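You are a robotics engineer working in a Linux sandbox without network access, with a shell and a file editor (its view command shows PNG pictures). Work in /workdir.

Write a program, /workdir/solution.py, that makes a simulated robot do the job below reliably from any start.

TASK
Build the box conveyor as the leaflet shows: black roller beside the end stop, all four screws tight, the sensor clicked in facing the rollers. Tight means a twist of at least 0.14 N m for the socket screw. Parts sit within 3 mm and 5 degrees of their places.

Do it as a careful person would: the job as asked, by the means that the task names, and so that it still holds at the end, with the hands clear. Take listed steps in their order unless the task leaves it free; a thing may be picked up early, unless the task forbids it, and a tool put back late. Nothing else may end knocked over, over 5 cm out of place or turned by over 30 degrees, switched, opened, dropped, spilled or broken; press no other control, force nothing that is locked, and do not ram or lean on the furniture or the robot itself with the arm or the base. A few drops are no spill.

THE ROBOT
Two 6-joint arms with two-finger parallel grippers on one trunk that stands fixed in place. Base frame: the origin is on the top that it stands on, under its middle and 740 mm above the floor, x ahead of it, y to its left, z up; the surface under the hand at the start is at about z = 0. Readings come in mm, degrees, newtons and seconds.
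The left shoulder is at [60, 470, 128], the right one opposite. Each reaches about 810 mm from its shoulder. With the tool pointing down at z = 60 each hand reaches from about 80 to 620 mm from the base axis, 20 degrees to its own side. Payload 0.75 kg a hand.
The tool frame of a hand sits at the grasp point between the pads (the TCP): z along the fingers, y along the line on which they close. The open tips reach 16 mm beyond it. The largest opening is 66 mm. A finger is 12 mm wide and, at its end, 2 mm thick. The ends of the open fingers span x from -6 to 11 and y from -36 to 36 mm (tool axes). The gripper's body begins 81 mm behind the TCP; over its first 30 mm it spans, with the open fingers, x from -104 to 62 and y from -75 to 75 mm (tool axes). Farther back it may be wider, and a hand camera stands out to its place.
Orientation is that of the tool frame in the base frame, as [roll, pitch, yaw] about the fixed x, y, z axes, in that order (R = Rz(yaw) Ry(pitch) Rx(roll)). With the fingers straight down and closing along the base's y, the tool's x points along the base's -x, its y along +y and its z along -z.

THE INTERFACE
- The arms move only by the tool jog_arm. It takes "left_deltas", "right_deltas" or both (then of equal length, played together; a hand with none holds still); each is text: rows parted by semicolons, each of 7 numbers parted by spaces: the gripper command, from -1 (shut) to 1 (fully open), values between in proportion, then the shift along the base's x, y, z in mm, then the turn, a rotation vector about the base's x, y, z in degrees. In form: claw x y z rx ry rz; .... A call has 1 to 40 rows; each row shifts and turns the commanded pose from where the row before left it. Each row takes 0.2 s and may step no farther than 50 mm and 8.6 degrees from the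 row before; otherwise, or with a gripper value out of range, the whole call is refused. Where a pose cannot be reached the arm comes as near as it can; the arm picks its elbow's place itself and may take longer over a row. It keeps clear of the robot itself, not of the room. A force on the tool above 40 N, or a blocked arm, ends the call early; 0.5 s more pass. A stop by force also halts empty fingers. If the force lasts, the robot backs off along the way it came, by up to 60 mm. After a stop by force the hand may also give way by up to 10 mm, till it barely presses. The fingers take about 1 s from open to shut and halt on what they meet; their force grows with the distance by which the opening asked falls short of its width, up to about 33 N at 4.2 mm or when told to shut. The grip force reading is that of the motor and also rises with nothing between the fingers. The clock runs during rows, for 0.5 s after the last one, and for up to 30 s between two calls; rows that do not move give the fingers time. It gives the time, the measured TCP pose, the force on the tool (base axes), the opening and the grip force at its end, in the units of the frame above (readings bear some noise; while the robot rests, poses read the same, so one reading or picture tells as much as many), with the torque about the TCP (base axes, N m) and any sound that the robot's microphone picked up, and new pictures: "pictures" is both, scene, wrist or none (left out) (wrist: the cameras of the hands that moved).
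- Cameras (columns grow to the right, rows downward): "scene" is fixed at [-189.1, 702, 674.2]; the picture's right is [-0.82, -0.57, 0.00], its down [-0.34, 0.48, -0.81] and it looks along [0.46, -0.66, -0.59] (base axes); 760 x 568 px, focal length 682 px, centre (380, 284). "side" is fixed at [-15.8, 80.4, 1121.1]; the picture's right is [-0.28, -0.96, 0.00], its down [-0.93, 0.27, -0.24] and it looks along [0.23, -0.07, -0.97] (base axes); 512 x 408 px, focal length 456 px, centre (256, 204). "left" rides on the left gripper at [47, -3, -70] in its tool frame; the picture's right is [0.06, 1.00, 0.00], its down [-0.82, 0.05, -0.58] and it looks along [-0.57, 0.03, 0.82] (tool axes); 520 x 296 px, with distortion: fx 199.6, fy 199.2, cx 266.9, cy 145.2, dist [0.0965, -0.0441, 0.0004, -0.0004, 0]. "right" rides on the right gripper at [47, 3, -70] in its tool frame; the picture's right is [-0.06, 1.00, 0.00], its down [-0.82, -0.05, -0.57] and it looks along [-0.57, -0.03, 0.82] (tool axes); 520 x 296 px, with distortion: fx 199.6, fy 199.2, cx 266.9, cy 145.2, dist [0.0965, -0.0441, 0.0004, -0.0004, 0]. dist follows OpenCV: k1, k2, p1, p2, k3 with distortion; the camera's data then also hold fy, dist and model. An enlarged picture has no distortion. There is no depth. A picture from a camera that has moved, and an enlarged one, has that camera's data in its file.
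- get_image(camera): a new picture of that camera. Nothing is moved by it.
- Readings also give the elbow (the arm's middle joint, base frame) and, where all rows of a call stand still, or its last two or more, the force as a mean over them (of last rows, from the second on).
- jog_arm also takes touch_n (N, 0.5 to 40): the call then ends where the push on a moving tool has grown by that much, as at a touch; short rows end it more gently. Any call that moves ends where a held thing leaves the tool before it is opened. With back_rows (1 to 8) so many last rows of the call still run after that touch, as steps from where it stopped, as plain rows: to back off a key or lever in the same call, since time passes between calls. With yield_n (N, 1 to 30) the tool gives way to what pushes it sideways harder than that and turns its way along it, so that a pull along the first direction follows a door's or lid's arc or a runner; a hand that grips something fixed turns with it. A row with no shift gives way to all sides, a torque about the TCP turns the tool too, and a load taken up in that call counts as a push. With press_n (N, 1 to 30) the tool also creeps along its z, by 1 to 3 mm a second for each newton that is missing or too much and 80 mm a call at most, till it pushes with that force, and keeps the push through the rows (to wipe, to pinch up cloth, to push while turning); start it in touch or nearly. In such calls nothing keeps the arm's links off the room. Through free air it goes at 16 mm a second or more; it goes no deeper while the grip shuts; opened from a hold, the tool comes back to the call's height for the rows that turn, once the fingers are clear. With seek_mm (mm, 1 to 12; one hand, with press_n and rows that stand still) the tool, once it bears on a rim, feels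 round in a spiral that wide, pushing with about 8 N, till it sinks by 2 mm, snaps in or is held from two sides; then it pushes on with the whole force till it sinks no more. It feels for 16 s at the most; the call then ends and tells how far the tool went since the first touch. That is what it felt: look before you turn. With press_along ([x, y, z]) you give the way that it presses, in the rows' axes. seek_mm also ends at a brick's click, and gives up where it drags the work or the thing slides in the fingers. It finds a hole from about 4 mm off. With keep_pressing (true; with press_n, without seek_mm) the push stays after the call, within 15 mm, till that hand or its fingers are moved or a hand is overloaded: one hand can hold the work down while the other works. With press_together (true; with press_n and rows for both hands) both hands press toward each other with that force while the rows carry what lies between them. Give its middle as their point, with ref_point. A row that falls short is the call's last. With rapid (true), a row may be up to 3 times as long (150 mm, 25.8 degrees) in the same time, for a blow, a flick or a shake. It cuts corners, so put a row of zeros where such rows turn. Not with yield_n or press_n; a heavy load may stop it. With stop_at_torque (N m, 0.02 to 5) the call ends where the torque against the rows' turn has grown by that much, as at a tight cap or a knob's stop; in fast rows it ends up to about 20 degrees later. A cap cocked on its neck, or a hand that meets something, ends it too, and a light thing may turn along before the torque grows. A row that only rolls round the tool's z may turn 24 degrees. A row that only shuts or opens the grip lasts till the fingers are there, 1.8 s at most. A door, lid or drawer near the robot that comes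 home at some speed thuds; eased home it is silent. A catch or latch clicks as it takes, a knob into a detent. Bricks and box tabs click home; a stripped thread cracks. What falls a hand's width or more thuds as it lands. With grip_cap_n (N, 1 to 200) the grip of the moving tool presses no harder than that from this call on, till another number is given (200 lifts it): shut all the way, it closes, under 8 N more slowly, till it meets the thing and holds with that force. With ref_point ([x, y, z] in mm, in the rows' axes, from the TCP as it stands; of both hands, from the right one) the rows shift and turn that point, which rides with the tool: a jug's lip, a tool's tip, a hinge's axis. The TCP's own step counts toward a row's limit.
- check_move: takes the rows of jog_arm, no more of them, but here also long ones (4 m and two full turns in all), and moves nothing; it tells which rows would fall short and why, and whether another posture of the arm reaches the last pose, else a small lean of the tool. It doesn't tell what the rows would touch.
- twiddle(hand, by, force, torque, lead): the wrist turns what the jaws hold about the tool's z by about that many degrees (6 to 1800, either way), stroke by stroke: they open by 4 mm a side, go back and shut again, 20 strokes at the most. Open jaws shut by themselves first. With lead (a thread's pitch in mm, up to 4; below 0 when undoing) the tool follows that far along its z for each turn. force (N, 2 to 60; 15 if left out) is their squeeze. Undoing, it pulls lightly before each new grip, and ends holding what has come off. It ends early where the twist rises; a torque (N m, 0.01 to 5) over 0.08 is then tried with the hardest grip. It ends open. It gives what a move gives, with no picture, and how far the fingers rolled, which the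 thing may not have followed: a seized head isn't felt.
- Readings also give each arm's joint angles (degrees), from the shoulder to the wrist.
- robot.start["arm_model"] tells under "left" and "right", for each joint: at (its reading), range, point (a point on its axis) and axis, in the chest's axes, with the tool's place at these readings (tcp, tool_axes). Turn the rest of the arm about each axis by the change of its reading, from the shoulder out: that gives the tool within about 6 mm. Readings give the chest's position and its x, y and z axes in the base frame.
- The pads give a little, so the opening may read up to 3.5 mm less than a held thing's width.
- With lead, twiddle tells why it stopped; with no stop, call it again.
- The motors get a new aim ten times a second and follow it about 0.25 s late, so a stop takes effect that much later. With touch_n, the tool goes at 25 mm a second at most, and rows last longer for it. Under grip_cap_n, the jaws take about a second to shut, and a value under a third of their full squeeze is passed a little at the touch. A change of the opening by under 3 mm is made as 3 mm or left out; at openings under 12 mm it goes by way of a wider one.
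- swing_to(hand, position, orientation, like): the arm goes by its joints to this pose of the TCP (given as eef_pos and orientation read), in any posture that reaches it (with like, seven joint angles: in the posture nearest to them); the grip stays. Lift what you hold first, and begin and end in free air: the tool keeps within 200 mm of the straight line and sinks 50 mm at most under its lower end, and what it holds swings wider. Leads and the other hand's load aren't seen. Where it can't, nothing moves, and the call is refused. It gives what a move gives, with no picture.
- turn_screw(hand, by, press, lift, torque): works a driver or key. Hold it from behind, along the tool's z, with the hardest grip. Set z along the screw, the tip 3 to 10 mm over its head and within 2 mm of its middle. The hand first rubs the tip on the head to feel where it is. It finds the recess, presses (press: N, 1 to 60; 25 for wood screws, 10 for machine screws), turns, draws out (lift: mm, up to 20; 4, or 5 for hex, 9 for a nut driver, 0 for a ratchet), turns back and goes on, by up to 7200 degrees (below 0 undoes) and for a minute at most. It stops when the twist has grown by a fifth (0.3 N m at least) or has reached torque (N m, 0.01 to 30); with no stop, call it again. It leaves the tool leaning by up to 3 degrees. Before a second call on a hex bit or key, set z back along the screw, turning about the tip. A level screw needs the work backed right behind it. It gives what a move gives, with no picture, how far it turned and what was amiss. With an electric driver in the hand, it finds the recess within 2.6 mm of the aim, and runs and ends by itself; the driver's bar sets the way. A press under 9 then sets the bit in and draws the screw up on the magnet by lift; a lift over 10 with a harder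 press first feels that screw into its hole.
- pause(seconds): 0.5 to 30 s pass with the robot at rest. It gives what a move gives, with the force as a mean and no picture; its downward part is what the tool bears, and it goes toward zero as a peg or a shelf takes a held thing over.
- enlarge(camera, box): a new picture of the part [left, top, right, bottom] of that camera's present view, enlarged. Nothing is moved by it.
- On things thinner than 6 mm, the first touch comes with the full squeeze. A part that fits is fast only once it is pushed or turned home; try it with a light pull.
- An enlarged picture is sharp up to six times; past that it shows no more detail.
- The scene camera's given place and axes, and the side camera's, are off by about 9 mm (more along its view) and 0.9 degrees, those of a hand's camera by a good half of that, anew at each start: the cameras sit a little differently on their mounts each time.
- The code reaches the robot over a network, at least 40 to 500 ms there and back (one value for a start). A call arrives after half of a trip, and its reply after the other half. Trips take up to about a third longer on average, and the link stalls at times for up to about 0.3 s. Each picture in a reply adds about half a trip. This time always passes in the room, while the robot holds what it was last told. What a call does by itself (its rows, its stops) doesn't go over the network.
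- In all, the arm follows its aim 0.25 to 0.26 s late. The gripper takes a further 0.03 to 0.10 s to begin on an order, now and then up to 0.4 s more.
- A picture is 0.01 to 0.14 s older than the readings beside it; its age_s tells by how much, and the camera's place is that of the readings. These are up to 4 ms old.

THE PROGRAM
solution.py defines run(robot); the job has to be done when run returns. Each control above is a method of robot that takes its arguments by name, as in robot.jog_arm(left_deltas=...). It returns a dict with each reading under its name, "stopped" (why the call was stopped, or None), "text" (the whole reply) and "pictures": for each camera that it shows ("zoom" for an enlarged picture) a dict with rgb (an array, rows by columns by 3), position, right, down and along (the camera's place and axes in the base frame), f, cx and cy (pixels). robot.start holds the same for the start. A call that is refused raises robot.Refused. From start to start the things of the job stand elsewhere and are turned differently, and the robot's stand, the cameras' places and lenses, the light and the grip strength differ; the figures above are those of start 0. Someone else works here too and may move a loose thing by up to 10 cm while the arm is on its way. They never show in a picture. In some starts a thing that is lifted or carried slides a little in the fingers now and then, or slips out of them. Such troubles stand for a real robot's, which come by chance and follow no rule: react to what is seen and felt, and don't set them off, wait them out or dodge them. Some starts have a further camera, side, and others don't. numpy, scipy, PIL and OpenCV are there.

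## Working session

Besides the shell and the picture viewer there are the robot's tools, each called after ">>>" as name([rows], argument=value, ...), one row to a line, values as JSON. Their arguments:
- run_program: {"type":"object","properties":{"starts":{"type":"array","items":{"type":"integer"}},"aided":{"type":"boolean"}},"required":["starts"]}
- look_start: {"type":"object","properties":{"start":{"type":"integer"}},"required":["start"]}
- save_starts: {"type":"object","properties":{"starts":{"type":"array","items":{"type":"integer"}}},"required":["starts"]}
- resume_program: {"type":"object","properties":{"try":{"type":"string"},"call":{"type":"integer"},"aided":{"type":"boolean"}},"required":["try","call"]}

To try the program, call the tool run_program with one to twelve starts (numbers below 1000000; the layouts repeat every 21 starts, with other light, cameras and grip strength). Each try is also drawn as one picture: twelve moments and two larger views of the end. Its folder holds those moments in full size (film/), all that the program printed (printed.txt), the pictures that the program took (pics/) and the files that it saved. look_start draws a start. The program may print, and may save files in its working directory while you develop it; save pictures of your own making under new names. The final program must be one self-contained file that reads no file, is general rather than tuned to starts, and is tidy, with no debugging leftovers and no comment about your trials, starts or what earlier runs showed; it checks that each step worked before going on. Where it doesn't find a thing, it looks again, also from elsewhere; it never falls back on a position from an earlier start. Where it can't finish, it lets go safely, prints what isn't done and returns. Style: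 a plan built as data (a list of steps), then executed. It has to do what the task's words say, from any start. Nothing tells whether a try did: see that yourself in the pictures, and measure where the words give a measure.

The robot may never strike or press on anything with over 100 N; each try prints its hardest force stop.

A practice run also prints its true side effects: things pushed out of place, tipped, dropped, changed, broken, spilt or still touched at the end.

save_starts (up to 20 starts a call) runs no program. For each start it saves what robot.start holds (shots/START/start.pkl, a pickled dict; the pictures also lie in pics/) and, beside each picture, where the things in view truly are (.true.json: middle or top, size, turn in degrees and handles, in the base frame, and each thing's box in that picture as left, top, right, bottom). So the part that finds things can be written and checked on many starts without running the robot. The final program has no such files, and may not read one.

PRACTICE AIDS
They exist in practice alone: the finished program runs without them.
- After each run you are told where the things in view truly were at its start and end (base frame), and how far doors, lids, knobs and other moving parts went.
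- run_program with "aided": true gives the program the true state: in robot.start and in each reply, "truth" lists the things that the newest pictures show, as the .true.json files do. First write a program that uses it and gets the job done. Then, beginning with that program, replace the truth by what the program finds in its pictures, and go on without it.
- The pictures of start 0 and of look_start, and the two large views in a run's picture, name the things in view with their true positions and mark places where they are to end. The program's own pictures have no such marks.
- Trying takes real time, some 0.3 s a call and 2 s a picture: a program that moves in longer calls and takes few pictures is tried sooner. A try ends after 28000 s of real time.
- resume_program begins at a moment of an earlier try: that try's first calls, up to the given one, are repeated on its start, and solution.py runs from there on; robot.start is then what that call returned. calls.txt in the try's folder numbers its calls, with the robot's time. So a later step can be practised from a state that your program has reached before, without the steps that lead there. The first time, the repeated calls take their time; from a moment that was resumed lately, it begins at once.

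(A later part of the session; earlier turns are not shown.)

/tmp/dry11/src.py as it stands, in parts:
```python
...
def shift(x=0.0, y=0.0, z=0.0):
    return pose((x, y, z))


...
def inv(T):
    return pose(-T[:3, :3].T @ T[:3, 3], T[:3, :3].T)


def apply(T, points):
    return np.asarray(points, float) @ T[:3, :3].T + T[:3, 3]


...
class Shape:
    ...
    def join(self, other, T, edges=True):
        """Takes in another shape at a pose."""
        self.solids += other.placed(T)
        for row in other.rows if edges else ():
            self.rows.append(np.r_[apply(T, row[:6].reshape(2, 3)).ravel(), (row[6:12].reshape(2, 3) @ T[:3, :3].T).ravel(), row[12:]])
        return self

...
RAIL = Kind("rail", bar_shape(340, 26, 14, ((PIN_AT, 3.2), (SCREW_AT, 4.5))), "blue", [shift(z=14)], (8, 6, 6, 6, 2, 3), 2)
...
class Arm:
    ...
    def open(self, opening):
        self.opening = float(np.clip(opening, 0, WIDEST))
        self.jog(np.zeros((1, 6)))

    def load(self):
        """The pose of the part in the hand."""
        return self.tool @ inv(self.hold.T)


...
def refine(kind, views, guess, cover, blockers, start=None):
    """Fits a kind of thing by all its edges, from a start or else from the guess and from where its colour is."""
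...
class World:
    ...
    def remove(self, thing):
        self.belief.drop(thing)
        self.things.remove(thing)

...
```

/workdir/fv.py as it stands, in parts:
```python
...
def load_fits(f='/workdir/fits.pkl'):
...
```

```bash
cd /workdir && python3 - <<'E'
import pickle,glob,numpy as np,os
out=[]
for f in sorted(glob.glob('rf/*_*.pkl')):
    F=pickle.load(open(f,'rb')); seen={}
    for o in F:
        if abs(o['cover'][0,0]-64)<1e-6 and o['start'] is None: seen.setdefault(o['call'],[]).append(o)
    k=[dict(v[0],run=f[3:-4]) for v in seen.values() if len(v)==3 or (len(v)>3 and v[0]['share']>.5)]
    out+=k; print(f,len(F),len(k)); del F,seen; os.remove(f)
pickle.dump(out,open('rf/all.pk','wb'))
E
cat > t15.py <<'E'
from fv import *
F=load_fits('rf/all.pk')
for i,o in enumerate(F):
    tr=[t for t in o['truth'] if t['name']=='guide rail' and 'centre' in t]
    if not tr: continue
    G=o['guess']; c=min((np.array(t['centre']) for t in tr),key=lambda p:np.linalg.norm(apply(inv(G),p)[1:]))
    fits=[refine(RAIL,o['views'],G@shift(s),RAIL.cover,o['blockers']) for s in (0,-10,10,-30,30,-50,50)]
    print(i,o['run'],o['call'],'g%+d'%apply(inv(G),c)[0],' | '.join('%+d %.0f %.2f %.2f'%(apply(inv(f.T),c)[0],f.score,f.share,f.fill) for f in fits))
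E
python3 t15.py
```

```text
rf/27_0.pkl 30 4
rf/27_11.pkl 59 7
rf/27_14.pkl 24 4
rf/27_16.pkl 36 7
rf/27_3.pkl 324 29
rf/27_4.pkl 43 8
rf/27_9.pkl 38 7
rf/31_2.pkl 27 4
rf/31_26.pkl 27 4
rf/31_31.pkl 27 4
rf/31_32.pkl 111 9
rf/31_34.pkl 27 4
rf/31_36.pkl 680 26
rf/31_38.pkl 27 4
rf/31_40.pkl 24 4
0 27_0 343 g-1 -2 41 0.88 1.00 | -2 42 0.88 1.00 | -3 42 0.88 1.00 | +44 23 0.74 1.00 | -39 22 0.69 0.87 | +46 24 0.74 1.00 | -56 28 0.74 0.88
1 27_0 345 g-1 -1 45 0.88 1.00 | -1 45 0.88 1.00 | -2 45 0.88 1.00 | +45 25 0.73 1.00 | -35 31 0.73 0.87 | +47 25 0.73 1.00 | -61 30 0.74 0.99
2 27_0 370 g-3 -3 40 0.87 1.00 | -3 40 0.87 1.00 | -4 40 0.87 1.00 | +44 18 0.67 0.87 | -14 33 0.82 1.00 | +50 20 0.68 0.88 | -52 24 0.74 1.00
3 27_0 372 g-4 -4 44 0.88 1.00 | -3 44 0.88 1.00 | -4 44 0.88 1.00 | +29 22 0.68 0.87 | -52 26 0.74 1.00 | +51 22 0.68 0.88 | -53 26 0.74 1.00
4 27_11 308 g+4 +4 52 0.88 1.00 | +4 52 0.88 1.00 | +3 52 0.88 1.00 | +48 32 0.70 0.86 | +3 52 0.88 1.00 | +47 31 0.70 0.87 | -43 29 0.75 1.00
5 27_11 310 g+4 +3 56 0.88 1.00 | +4 56 0.88 1.00 | +3 56 0.88 1.00 | +56 38 0.74 0.93 | -39 32 0.75 1.00 | +54 37 0.74 0.93 | -39 32 0.75 1.00
6 27_11 326 g+11 +11 52 0.88 1.00 | +11 52 0.88 1.00 | +10 52 0.88 1.00 | +11 52 0.88 1.00 | -38 34 0.73 0.88 | +65 31 0.74 1.00 | -38 34 0.73 0.88
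7 27_11 329 g+9 +11 52 0.88 1.00 | +11 51 0.88 1.00 | +11 52 0.88 1.00 | +12 51 0.88 1.00 | -30 31 0.70 0.87 | +59 29 0.75 1.00 | -42 31 0.72 0.88
8 27_11 331 g+10 +11 57 0.88 1.00 | +11 57 0.88 1.00 | +11 57 0.88 1.00 | +28 34 0.74 1.00 | -31 39 0.76 1.00 | +59 33 0.75 1.00 | -40 39 0.76 1.00
9 27_11 363 g+3 +2 100 0.85 1.00 | +31 56 0.73 0.88 | +2 100 0.85 1.00 | +32 56 0.72 0.88 | -44 59 0.77 1.00 | +54 49 0.68 0.89 | -46 59 0.77 1.00
10 27_11 365 g+2 +2 48 0.87 1.00 | +2 48 0.87 1.00 | +3 36 0.78 0.87 | +36 24 0.72 0.88 | -43 27 0.78 1.00 | +54 22 0.68 0.89 | -46 27 0.78 1.00
11 27_14 304 g-4 -4 64 0.88 1.00 | -4 64 0.88 1.00 | -4 64 0.88 1.00 | +16 39 0.79 1.00 | -4 63 0.88 1.00 | +43 43 0.79 1.00 | -53 35 0.74 1.00
12 27_14 306 g-4 -5 56 0.89 1.00 | -5 56 0.89 1.00 | -5 56 0.89 1.00 | +14 40 0.79 1.00 | -47 30 0.70 1.00 | +49 38 0.78 1.00 | -53 34 0.72 1.00
13 27_14 334 g-4 -4 61 0.88 1.00 | -4 61 0.88 1.00 | -4 61 0.88 1.00 | +42 39 0.77 0.92 | -4 61 0.88 1.00 | +45 40 0.77 1.00 | -52 28 0.72 1.00
14 27_14 336 g-4 -4 60 0.88 1.00 | -4 60 0.88 1.00 | -4 60 0.88 1.00 | +15 38 0.79 1.00 | -32 26 0.69 1.00 | +41 39 0.76 1.00 | -52 30 0.71 1.00
15 27_16 328 g+1 +0 60 0.88 1.00 | +0 60 0.89 1.00 | +0 59 0.89 1.00 | +50 40 0.77 0.99 | +0 60 0.88 1.00 | +50 40 0.77 0.99 | +0 60 0.88 1.00
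16 27_16 330 g+0 +0 60 0.89 1.00 | +0 59 0.89 1.00 | +0 60 0.89 1.00 | +44 41 0.78 1.00 | -19 31 0.72 1.00 | +49 41 0.78 1.00 | -48 34 0.74 1.00
17 27_16 362 g+1 +2 37 0.88 1.00 | +8 36 0.87 1.00 | +0 37 0.88 1.00 | +47 24 0.77 1.00 | -39 25 0.74 0.88 | +52 26 0.78 1.00 | -45 25 0.74 0.89
18 27_16 366 g+6 +13 87 0.85 1.00 | +14 86 0.85 1.00 | +12 86 0.85 1.00 | +58 47 0.72 1.00 | -36 45 0.68 0.88 | +59 47 0.72 1.00 | -45 46 0.69 0.88
19 27_16 369 g+13 +17 36 0.84 1.00 | +18 36 0.84 1.00 | +1 41 0.89 1.00 | +62 21 0.72 1.00 | -26 16 0.66 0.88 | +67 21 0.73 1.00 | -39 23 0.71 0.88
20 27_16 372 g+0 +0 60 0.89 1.00 | +0 60 0.89 1.00 | +0 60 0.89 1.00 | +48 37 0.75 1.00 | +0 60 0.89 1.00 | +52 37 0.75 1.00 | +0 60 0.89 1.00
21 27_16 374 g+0 +0 60 0.89 1.00 | +0 60 0.88 1.00 | +0 60 0.89 1.00 | +26 40 0.80 1.00 | -9 36 0.75 1.00 | +46 39 0.77 1.00 | -50 31 0.72 1.00
22 27_3 298 g+4 +4 62 0.88 1.00 | +4 62 0.88 1.00 | +4 62 0.88 1.00 | +4 62 0.88 1.00 | -24 31 0.71 1.00 | +52 43 0.79 1.00 | -43 33 0.73 1.00
23 27_3 300 g+4 +3 55 0.88 1.00 | +3 55 0.88 1.00 | +3 55 0.88 1.00 | +18 40 0.79 1.00 | -33 31 0.71 1.00 | +57 39 0.79 1.00 | -43 37 0.74 1.00
24 27_3 330 g+2 +1 34 0.88 1.00 | +3 34 0.88 1.00 | +0 34 0.88 1.00 | +40 20 0.71 0.88 | -9 31 0.78 1.00 | +60 23 0.74 0.88 | -47 22 0.76 1.00
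25 27_3 332 g+1 +2 36 0.87 1.00 | +1 38 0.86 1.00 | +0 36 0.87 1.00 | +36 20 0.69 0.88 | -44 30 0.76 1.00 | +54 22 0.71 0.88 | -48 26 0.76 1.00
26 27_3 336 g+0 +2 104 0.88 1.00 | +2 104 0.88 1.00 | +2 104 0.88 1.00 | +2 104 0.88 1.00 | -47 45 0.67 0.90 | +3 104 0.88 1.00 | -50 48 0.68 0.90
27 27_3 338 g+2 +3 54 0.88 1.00 | +3 53 0.88 1.00 | +2 54 0.88 1.00 | +27 19 0.67 1.00 | -17 25 0.70 1.00 | +56 26 0.72 1.00 | -47 27 0.69 0.87
28 27_3 357 g+64 +62 -4 0.48 0.00 | +72 -4 0.48 0.00 | +53 -4 0.47 0.00 | +96 -7 0.46 0.00 | +33 -5 0.46 0.00 | +112 -11 0.38 0.00 | +11 -5 0.47 0.00
29 27_3 376 g-410 -414 -2 0.52 0.00 | -424 -4 0.49 0.00 | -423 -3 0.51 0.00 | -379 -4 0.48 0.00 | -445 -4 0.49 0.00 | -369 -5 0.48 0.00 | -454 -6 0.44 0.00
30 27_3 378 g-406 -407 -3 0.51 0.00 | -402 -3 0.51 0.00 | -420 -3 0.50 0.00 | -382 -5 0.47 0.00 | -446 -3 0.50 0.00 | -361 -12 0.38 0.00 | -452 -4 0.47 0.00
31 27_3 380 g-406 -407 -3 0.51 0.00 | -402 -3 0.51 0.00 | -420 -3 0.50 0.00 | -382 -5 0.47 0.00 | -446 -3 0.50 0.00 | -361 -12 0.38 0.00 | -452 -4 0.47 0.00
32 27_3 382 g-406 -407 -3 0.51 0.00 | -402 -3 0.51 0.00 | -420 -3 0.50 0.00 | -382 -5 0.47 0.00 | -446 -3 0.50 0.00 | -361 -12 0.38 0.00 | -452 -4 0.47 0.00
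33 27_3 400 g-429 -444 -5 0.46 0.00 | -443 -3 0.50 0.00 | -447 -7 0.41 0.00 | -414 -4 0.48 0.00 | -471 -3 0.48 0.00 | -398 -5 0.47 0.00 | -484 -8 0.37 0.00
34 27_3 404 g-402 -404 -3 0.50 0.00 | -400 -3 0.51 0.00 | -428 -5 0.47 0.00 | -380 -6 0.45 0.00 | -443 -3 0.51 0.00 | -376 -9 0.42 0.00 | -451 -1 0.53 0.00
35 27_3 406 g-402 -404 -3 0.50 0.00 | -400 -3 0.51 0.00 | -428 -5 0.47 0.00 | -380 -6 0.45 0.00 | -443 -3 0.51 0.00 | -376 -9 0.42 0.00 | -451 -1 0.53 0.00
36 27_3 420 g+64 +55 -13 0.37 0.00 | +72 -13 0.37 0.00 | +49 -8 0.42 0.00 | +95 7 0.64 0.00 | +32 -6 0.44 0.00 | +114 4 0.61 0.00 | +18 -9 0.41 0.00
37 27_3 422 g-406 -411 0 0.55 0.00 | -394 -3 0.51 0.00 | -437 2 0.58 0.00 | -383 -5 0.50 0.00 | -445 3 0.59 0.00 | -373 -4 0.51 0.00 | -456 0 0.55 0.00
38 27_3 424 g-406 -410 0 0.55 0.00 | -394 -3 0.51 0.00 | -437 2 0.58 0.00 | -384 -5 0.50 0.00 | -445 3 0.59 0.00 | -373 -4 0.51 0.00 | -456 0 0.55 0.00
39 27_3 426 g-406 -410 0 0.55 0.00 | -394 -3 0.51 0.00 | -437 2 0.58 0.00 | -384 -5 0.50 0.00 | -445 3 0.59 0.00 | -373 -4 0.51 0.00 | -456 0 0.55 0.00
40 27_3 465 g-418 -422 -5 0.43 0.00 | -413 -5 0.44 0.00 | -429 -6 0.43 0.00 | -397 -3 0.48 0.00 | -448 -6 0.42 0.00 | -370 -7 0.39 0.00 | -468 -4 0.45 0.00
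41 27_3 467 g-418 -422 -5 0.43 0.00 | -413 -5 0.44 0.00 | -429 -6 0.43 0.00 | -397 -3 0.48 0.00 | -448 -6 0.42 0.00 | -370 -7 0.39 0.00 | -468 -4 0.45 0.00
42 27_3 469 g-414 -418 -5 0.43 0.00 | -407 -5 0.43 0.00 | -427 -5 0.43 0.00 | -406 -6 0.42 0.00 | -444 -6 0.42 0.00 | -367 -7 0.39 0.00 | -464 -4 0.45 0.00
43 27_3 485 g+64 +56 -10 0.42 0.00 | +77 -8 0.44 0.00 | +59 -12 0.39 0.00 | +89 5 0.62 0.00 | +34 -12 0.39 0.00 | +115 5 0.62 0.00 | +12 -15 0.37 0.00
44 27_3 487 g+64 +56 -10 0.42 0.00 | +77 -8 0.44 0.00 | +59 -12 0.39 0.00 | +89 5 0.62 0.00 | +34 -12 0.39 0.00 | +115 5 0.62 0.00 | +12 -15 0.37 0.00
45 27_3 489 g+64 +56 -10 0.42 0.00 | +77 -8 0.44 0.00 | +59 -12 0.39 0.00 | +89 5 0.62 0.00 | +34 -12 0.39 0.00 | +115 5 0.62 0.00 | +12 -15 0.37 0.00
46 27_3 505 g+64 +56 -10 0.42 0.00 | +77 -8 0.44 0.00 | +59 -12 0.39 0.00 | +89 5 0.62 0.00 | +34 -12 0.39 0.00 | +115 5 0.62 0.00 | +12 -15 0.37 0.00
47 27_3 507 g+64 +56 -10 0.42 0.00 | +77 -8 0.44 0.00 | +59 -12 0.39 0.00 | +89 5 0.62 0.00 | +34 -12 0.39 0.00 | +115 5 0.62 0.00 | +12 -15 0.37 0.00
48 27_3 515 g+3 +3 72 0.88 1.00 | +3 72 0.88 1.00 | +3 72 0.88 1.00 | +46 33 0.72 1.00 | -39 22 0.65 1.00 | +51 43 0.78 1.00 | -45 33 0.70 0.99
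49 27_3 518 g+3 +1 41 0.88 1.00 | +1 41 0.88 1.00 | +0 41 0.88 1.00 | +49 24 0.75 1.00 | -38 22 0.70 0.86 | +51 24 0.75 1.00 | -54 28 0.74 0.88
50 27_3 520 g+3 +1 44 0.88 1.00 | +1 45 0.88 1.00 | +0 45 0.88 1.00 | +48 27 0.75 1.00 | -39 30 0.73 0.87 | +50 27 0.75 1.00 | -53 31 0.75 0.88
51 27_4 323 g-1 -1 57 0.87 1.00 | +0 58 0.88 1.00 | -1 58 0.87 1.00 | +4 30 0.72 1.00 | -46 37 0.76 1.00 | +46 30 0.74 1.00 | -50 37 0.76 1.00
52 27_4 325 g-1 -1 60 0.88 1.00 | -1 60 0.88 1.00 | -1 60 0.88 1.00 | +30 27 0.70 1.00 | -34 38 0.79 1.00 | +46 32 0.72 1.00 | -49 37 0.75 1.00
53 27_4 335 g-1 -2 62 0.88 0.94 | -1 62 0.88 0.93 | -2 62 0.88 0.94 | +26 31 0.71 1.00 | -2 62 0.88 0.94 | +46 28 0.70 1.00 | -50 40 0.77 0.99
54 27_4 337 g-1 -1 55 0.88 1.00 | -1 55 0.88 1.00 | -1 55 0.88 1.00 | +24 28 0.69 1.00 | -1 55 0.88 1.00 | +46 27 0.69 1.00 | -51 36 0.77 0.94
55 27_4 369 g-1 -1 34 0.88 1.00 | +0 34 0.88 1.00 | -3 33 0.88 1.00 | +42 23 0.78 1.00 | -45 23 0.74 0.91 | +45 23 0.78 1.00 | -53 24 0.75 0.92
56 27_4 371 g-2 -3 35 0.88 1.00 | +0 34 0.88 1.00 | -5 34 0.88 1.00 | +3 34 0.88 1.00 | -39 23 0.73 0.91 | +44 24 0.77 1.00 | -54 24 0.74 0.93
57 27_4 383 g-2 +0 33 0.88 1.00 | +1 33 0.88 1.00 | -2 33 0.88 1.00 | +43 22 0.77 1.00 | -42 22 0.72 0.91 | +46 23 0.77 1.00 | -55 24 0.75 0.91
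58 27_4 385 g-3 -3 34 0.88 1.00 | -1 35 0.88 1.00 | -4 35 0.88 1.00 | +42 24 0.77 1.00 | -47 23 0.73 0.93 | +49 24 0.77 1.00 | -65 25 0.76 0.94
59 27_9 334 g+2 +2 59 0.88 1.00 | +2 59 0.88 1.00 | +2 59 0.88 1.00 | +49 40 0.75 0.99 | +2 59 0.88 1.00 | +52 38 0.76 1.00 | -47 33 0.76 1.00
60 27_9 336 g+1 +2 59 0.88 1.00 | +2 59 0.88 1.00 | +2 59 0.88 1.00 | +27 40 0.81 1.00 | -26 34 0.73 1.00 | +46 42 0.78 1.00 | -46 37 0.76 1.00
61 27_9 390 g-10 -6 63 0.88 0.97 | -3 44 0.81 0.98 | -25 31 0.70 0.94 | -5 63 0.88 0.96 | -51 19 0.64 0.81 | +45 37 0.86 1.00 | -63 29 0.70 0.83
62 27_9 394 g-5 -6 52 0.89 1.00 | -6 51 0.88 1.00 | -6 51 0.89 1.00 | -5 51 0.89 1.00 | -54 36 0.75 0.88 | +46 33 0.76 1.00 | -55 36 0.75 0.88
63 27_9 396 g-6 -6 57 0.88 1.00 | -6 56 0.89 1.00 | -6 57 0.89 1.00 | +10 33 0.74 1.00 | -56 40 0.76 0.93 | -5 56 0.89 1.00 | -57 40 0.76 0.93
64 27_9 425 g+5 +4 59 0.88 0.99 | +4 59 0.88 0.99 | +3 59 0.88 0.99 | +26 29 0.72 0.93 | +3 59 0.88 0.99 | +53 32 0.72 1.00 | -45 31 0.75 1.00
65 27_9 427 g+4 +4 60 0.88 1.00 | +4 60 0.88 1.00 | +4 60 0.88 1.00 | +34 35 0.77 1.00 | -38 27 0.70 1.00 | +51 38 0.76 1.00 | -45 31 0.73 1.00
66 31_2 326 g+0 +2 29 0.85 1.00 | +6 29 0.85 1.00 | -1 29 0.85 1.00 | +35 19 0.70 0.88 | -40 20 0.75 1.00 | +51 18 0.71 0.90 | -45 20 0.75 1.00
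67 31_2 328 g+2 +3 30 0.84 1.00 | +7 22 0.73 1.00 | +0 30 0.84 1.00 | +42 19 0.70 0.90 | -36 21 0.75 1.00 | +50 19 0.70 0.92 | -41 20 0.74 1.00
68 31_2 357 g+1 +1 62 0.87 1.00 | +1 62 0.87 1.00 | +1 62 0.87 1.00 | +33 41 0.80 0.94 | -18 28 0.70 0.95 | +49 41 0.78 1.00 | -47 29 0.71 1.00
69 31_2 359 g+1 +0 55 0.88 1.00 | +0 55 0.88 1.00 | +0 55 0.88 1.00 | +19 41 0.79 1.00 | -33 27 0.69 1.00 | +55 36 0.77 1.00 | -47 31 0.70 1.00
70 31_26 324 g+3 +3 64 0.88 1.00 | +3 64 0.88 1.00 | +3 64 0.88 1.00 | +26 43 0.81 1.00 | -25 38 0.75 1.00 | +52 45 0.80 0.95 | -45 37 0.74 1.00
71 31_26 326 g+3 +2 56 0.88 1.00 | +2 56 0.88 1.00 | +1 56 0.88 1.00 | +22 44 0.82 1.00 | -17 40 0.77 1.00 | +55 42 0.80 1.00 | -49 38 0.74 1.00
72 31_26 355 g+3 -3 33 0.87 1.00 | -1 33 0.87 1.00 | -4 32 0.84 1.00 | +43 25 0.79 1.00 | -21 23 0.73 1.00 | +51 26 0.79 1.00 | -47 25 0.75 0.92
73 31_26 357 g+1 -2 33 0.87 1.00 | +0 34 0.87 1.00 | -5 34 0.87 1.00 | +39 25 0.79 1.00 | -38 26 0.75 0.93 | +49 26 0.79 1.00 | -48 27 0.77 0.93
74 31_31 297 g+0 +0 61 0.88 0.93 | +0 61 0.88 0.93 | +0 61 0.88 0.93 | +13 35 0.74 1.00 | -41 35 0.75 1.00 | +43 29 0.71 1.00 | -48 44 0.79 0.97
75 31_31 299 g+0 +0 57 0.88 1.00 | +0 57 0.88 1.00 | +0 57 0.88 1.00 | +33 36 0.74 1.00 | -17 34 0.74 1.00 | +42 37 0.74 1.00 | -48 41 0.79 0.99
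76 31_31 329 g-1 -1 39 0.87 1.00 | +0 38 0.87 1.00 | -1 38 0.87 1.00 | +43 24 0.74 0.93 | -38 23 0.78 1.00 | +48 23 0.72 0.93 | -47 23 0.77 1.00
77 31_31 331 g+0 +0 38 0.86 1.00 | +0 38 0.86 1.00 | -1 38 0.86 1.00 | +45 23 0.74 0.93 | -1 38 0.86 1.00 | +47 27 0.74 0.93 | -45 23 0.77 1.00
78 31_32 319 g+3 +3 53 0.88 1.00 | +3 53 0.88 1.00 | +3 54 0.88 1.00 | +52 31 0.72 0.88 | -17 28 0.73 1.00 | +52 30 0.71 0.88 | -46 30 0.75 1.00
79 31_32 321 g+3 +3 56 0.88 1.00 | +3 56 0.88 1.00 | +3 57 0.88 1.00 | +47 37 0.76 1.00 | -11 36 0.75 1.00 | +50 39 0.77 1.00 | -44 34 0.75 1.00
80 31_32 348 g+2 +2 43 0.85 1.00 | +2 42 0.85 1.00 | +2 43 0.85 1.00 | +30 28 0.76 0.88 | -37 26 0.78 1.00 | +58 27 0.72 0.94 | -50 27 0.79 1.00
81 31_32 350 g+2 +2 48 0.86 1.00 | +2 48 0.86 1.00 | +3 36 0.77 0.87 | +26 28 0.74 0.88 | +2 48 0.86 1.00 | +77 23 0.70 0.95 | -46 28 0.78 1.00
82 31_32 360 g+2 +2 38 0.85 1.00 | +3 38 0.85 1.00 | +2 38 0.85 1.00 | +50 27 0.73 0.89 | +2 38 0.85 1.00 | +50 26 0.73 0.89 | -45 26 0.80 1.00
83 31_32 362 g+2 +2 38 0.83 1.00 | +2 38 0.83 1.00 | +2 38 0.83 1.00 | +23 23 0.73 0.90 | +2 38 0.83 1.00 | +50 23 0.69 0.89 | -30 23 0.76 1.00
84 31_32 377 g-16 +2 68 0.88 1.00 | +2 68 0.88 1.00 | +2 68 0.88 1.00 | +3 68 0.88 1.00 | -46 38 0.72 0.89 | +52 47 0.80 0.88 | -46 38 0.72 0.89
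85 31_32 381 g+2 +3 39 0.84 1.00 | +3 39 0.84 1.00 | +3 39 0.84 1.00 | +24 23 0.74 1.00 | -36 26 0.80 1.00 | +55 21 0.69 0.89 | -40 25 0.79 1.00
86 31_32 383 g+3 +3 42 0.83 1.00 | +3 43 0.84 1.00 | +3 43 0.84 1.00 | +22 23 0.72 1.00 | -32 24 0.78 1.00 | +62 9 0.60 0.92 | -43 24 0.77 1.00
87 31_34 329 g-7 -7 57 0.87 1.00 | -7 57 0.87 1.00 | -7 57 0.87 1.00 | +14 34 0.73 1.00 | -51 41 0.80 1.00 | +33 33 0.74 1.00 | -55 45 0.81 1.00
88 31_34 331 g-7 -7 57 0.86 1.00 | -7 57 0.86 1.00 | -7 57 0.86 1.00 | +24 37 0.75 1.00 | -37 42 0.82 1.00 | +38 36 0.74 1.00 | -58 41 0.78 1.00
89 31_34 359 g-6 -8 35 0.83 1.00 | -8 35 0.83 1.00 | -9 36 0.84 1.00 | +33 27 0.73 0.88 | -38 20 0.71 1.00 | +40 25 0.71 0.87 | -59 22 0.72 1.00
90 31_34 361 g-7 -8 43 0.87 1.00 | -8 43 0.87 1.00 | -8 43 0.87 1.00 | +38 31 0.74 0.87 | -53 28 0.77 1.00 | +46 33 0.76 0.88 | -54 28 0.76 1.00
91 31_36 362 g-4 +0 59 0.88 1.00 | +0 59 0.88 1.00 | +0 59 0.88 1.00 | +50 39 0.77 1.00 | +0 59 0.88 1.00 | +50 39 0.77 1.00 | -49 30 0.74 1.00
92 31_36 364 g+0 +0 59 0.88 1.00 | +0 59 0.88 1.00 | +0 59 0.88 1.00 | +27 35 0.77 1.00 | -20 27 0.70 1.00 | +47 40 0.77 1.00 | -47 30 0.72 1.00
93 31_36 396 g-3 +9 -1 0.54 0.88 | +28 17 0.67 0.89 | +10 11 0.63 0.88 | +36 21 0.71 0.91 | +0 5 0.58 0.91 | +53 24 0.74 0.91 | -9 24 0.74 1.00
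94 31_36 400 g+29 +48 35 0.74 0.77 | +48 35 0.74 0.77 | +48 35 0.74 0.77 | +48 35 0.74 0.77 | +0 61 0.89 1.00 | +92 29 0.70 0.92 | +0 61 0.89 1.00
95 31_36 403 g+48 +50 21 0.67 0.71 | +50 21 0.67 0.73 | +50 21 0.67 0.71 | +54 22 0.68 0.77 | +49 20 0.66 0.69 | +110 3 0.57 0.71 | +1 51 0.89 1.00
96 31_36 405 g+49 +53 30 0.72 0.79 | +53 30 0.72 0.79 | +53 30 0.72 0.78 | +83 24 0.71 0.83 | +50 28 0.71 0.70 | +101 19 0.66 0.81 | +1 58 0.88 1.00
97 31_36 466 g-51 -48 23 0.68 0.63 | -48 22 0.68 0.63 | -49 24 0.68 0.62 | -1 51 0.88 0.85 | -98 9 0.59 0.76 | -1 51 0.88 0.85 | -109 8 0.60 0.72
98 31_36 471 g-48 -51 60 0.77 0.85 | -50 60 0.77 0.85 | -52 61 0.77 0.85 | -49 60 0.76 0.85 | -54 61 0.77 0.85 | -1 92 0.88 1.00 | -57 60 0.77 0.85
99 31_36 473 g-49 -53 31 0.79 0.85 | -52 30 0.78 0.85 | -53 31 0.79 0.85 | -1 42 0.88 1.00 | -55 31 0.79 0.85 | -1 43 0.88 1.00 | -108 14 0.64 0.69
100 31_36 525 g-50 -52 27 0.80 0.85 | -51 27 0.80 0.85 | -53 28 0.80 0.85 | +0 36 0.88 1.00 | -56 28 0.80 0.85 | +0 37 0.88 1.00 | -106 13 0.65 0.69
101 31_36 529 g-49 -49 60 0.76 0.85 | -49 60 0.76 0.85 | -53 60 0.76 0.85 | -48 60 0.76 0.85 | -55 60 0.76 0.85 | +0 92 0.88 1.00 | -55 59 0.76 0.85
102 31_36 531 g-49 -52 31 0.79 0.85 | -51 30 0.78 0.85 | -53 31 0.79 0.85 | +0 43 0.88 1.00 | -54 31 0.79 0.85 | +0 43 0.88 1.00 | -108 15 0.65 0.69
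103 31_36 588 g-50 -50 27 0.78 0.85 | -49 26 0.78 0.85 | -51 27 0.78 0.85 | -46 26 0.77 0.85 | -53 27 0.78 0.85 | +0 38 0.88 1.00 | -103 12 0.64 0.69
104 31_36 592 g-48 -48 29 0.79 1.00 | -47 29 0.79 1.00 | -51 29 0.79 1.00 | +0 48 0.89 1.00 | -86 15 0.68 1.00 | +0 48 0.89 1.00 | -93 13 0.66 1.00
105 31_36 594 g-50 -48 31 0.79 1.00 | -46 31 0.79 1.00 | -52 31 0.79 1.00 | +1 33 0.76 0.88 | -87 16 0.68 1.00 | +0 52 0.88 1.00 | -95 16 0.68 1.00
106 31_36 648 g+50 +49 28 0.80 1.00 | +51 27 0.79 1.00 | +47 28 0.80 1.00 | +83 14 0.68 1.00 | +1 45 0.88 1.00 | +93 14 0.68 1.00 | +0 45 0.89 1.00
107 31_36 651 g+52 +50 29 0.80 1.00 | +51 29 0.79 1.00 | +48 29 0.80 1.00 | +88 15 0.68 1.00 | +26 36 0.78 1.00 | +99 16 0.69 1.00 | +0 48 0.88 1.00
108 31_36 653 g+52 +50 31 0.79 1.00 | +52 31 0.79 1.00 | +48 32 0.79 1.00 | +84 21 0.71 1.00 | +8 39 0.79 1.00 | +92 19 0.70 1.00 | +1 52 0.88 1.00
109 31_36 707 g+55 +46 20 0.81 0.98 | +56 14 0.74 1.00 | +30 14 0.70 0.96 | +70 14 0.72 1.00 | +3 24 0.81 0.97 | +94 11 0.68 1.00 | +0 26 0.82 0.98
110 31_36 712 g+42 +50 60 0.76 0.85 | +50 60 0.76 0.85 | +49 60 0.76 0.85 | +51 61 0.77 0.85 | +45 59 0.76 0.85 | +101 29 0.64 0.69 | +1 91 0.88 1.00
111 31_36 716 g+49 +50 61 0.77 0.85 | +51 61 0.77 0.85 | +50 60 0.76 0.85 | +53 61 0.77 0.85 | +49 60 0.76 0.85 | +55 61 0.77 0.85 | +1 92 0.88 1.00
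112 31_36 718 g+50 +52 31 0.79 0.85 | +53 31 0.79 0.85 | +51 30 0.79 0.85 | +55 31 0.79 0.85 | +1 43 0.88 1.00 | +101 14 0.64 0.69 | +1 43 0.88 1.00
113 31_36 775 g-52 -49 25 0.76 0.85 | -48 25 0.76 0.85 | -51 25 0.77 0.85 | -46 25 0.76 0.85 | -53 26 0.77 0.85 | +0 38 0.88 1.00 | -108 12 0.64 0.69
114 31_36 785 g+0 -1 93 0.88 1.00 | +0 93 0.88 1.00 | -1 93 0.88 1.00 | +53 55 0.72 0.88 | -1 93 0.88 1.00 | +61 57 0.72 0.88 | -50 58 0.76 1.00
115 31_36 789 g+0 +0 39 0.88 1.00 | +0 39 0.88 1.00 | +0 39 0.88 1.00 | +49 25 0.77 1.00 | -34 24 0.70 0.87 | +49 26 0.77 1.00 | -61 26 0.76 1.00
116 31_36 791 g+1 +0 42 0.88 1.00 | +0 42 0.88 1.00 | +0 42 0.88 1.00 | +47 26 0.75 1.00 | -43 30 0.75 0.87 | +50 26 0.75 1.00 | -43 30 0.75 0.87
117 31_38 301 g+3 +2 62 0.88 1.00 | +2 62 0.88 1.00 | +2 62 0.88 1.00 | +44 35 0.74 1.00 | -16 33 0.72 1.00 | +49 44 0.79 1.00 | -45 34 0.73 1.00
118 31_38 303 g+2 +2 55 0.88 1.00 | +2 55 0.88 1.00 | +2 55 0.88 1.00 | +44 38 0.78 1.00 | -37 31 0.71 1.00 | +48 38 0.78 1.00 | -45 34 0.72 1.00
119 31_38 332 g+0 +1 39 0.87 1.00 | +2 39 0.87 1.00 | +0 39 0.87 1.00 | +42 25 0.72 0.87 | -42 27 0.78 1.00 | +51 29 0.76 0.88 | -45 27 0.78 1.00
120 31_38 334 g+0 +0 42 0.87 1.00 | +0 42 0.87 1.00 | +0 42 0.87 1.00 | +48 32 0.76 0.88 | -47 35 0.79 1.00 | +48 35 0.77 0.88 | -47 30 0.78 1.00
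121 31_40 301 g-2 -2 106 0.88 1.00 | -2 106 0.88 1.00 | -2 106 0.88 1.00 | +38 46 0.70 1.00 | -60 64 0.72 0.88 | -2 106 0.88 1.00 | -60 58 0.71 0.88
122 31_40 303 g-2 -2 55 0.88 1.00 | -2 55 0.88 1.00 | -2 55 0.88 1.00 | +44 26 0.72 1.00 | -53 35 0.74 0.93 | -1 55 0.88 1.00 | -53 36 0.74 0.93
123 31_40 331 g-3 -2 58 0.88 1.00 | -2 58 0.88 1.00 | -2 57 0.88 1.00 | -2 58 0.88 1.00 | -52 30 0.71 1.00 | -2 58 0.88 1.00 | -52 30 0.71 1.00
124 31_40 333 g-2 -2 59 0.88 1.00 | -2 59 0.88 1.00 | -2 59 0.88 1.00 | +21 23 0.67 1.00 | -47 37 0.76 1.00 | +51 29 0.71 1.00 | -52 37 0.76 1.00
```

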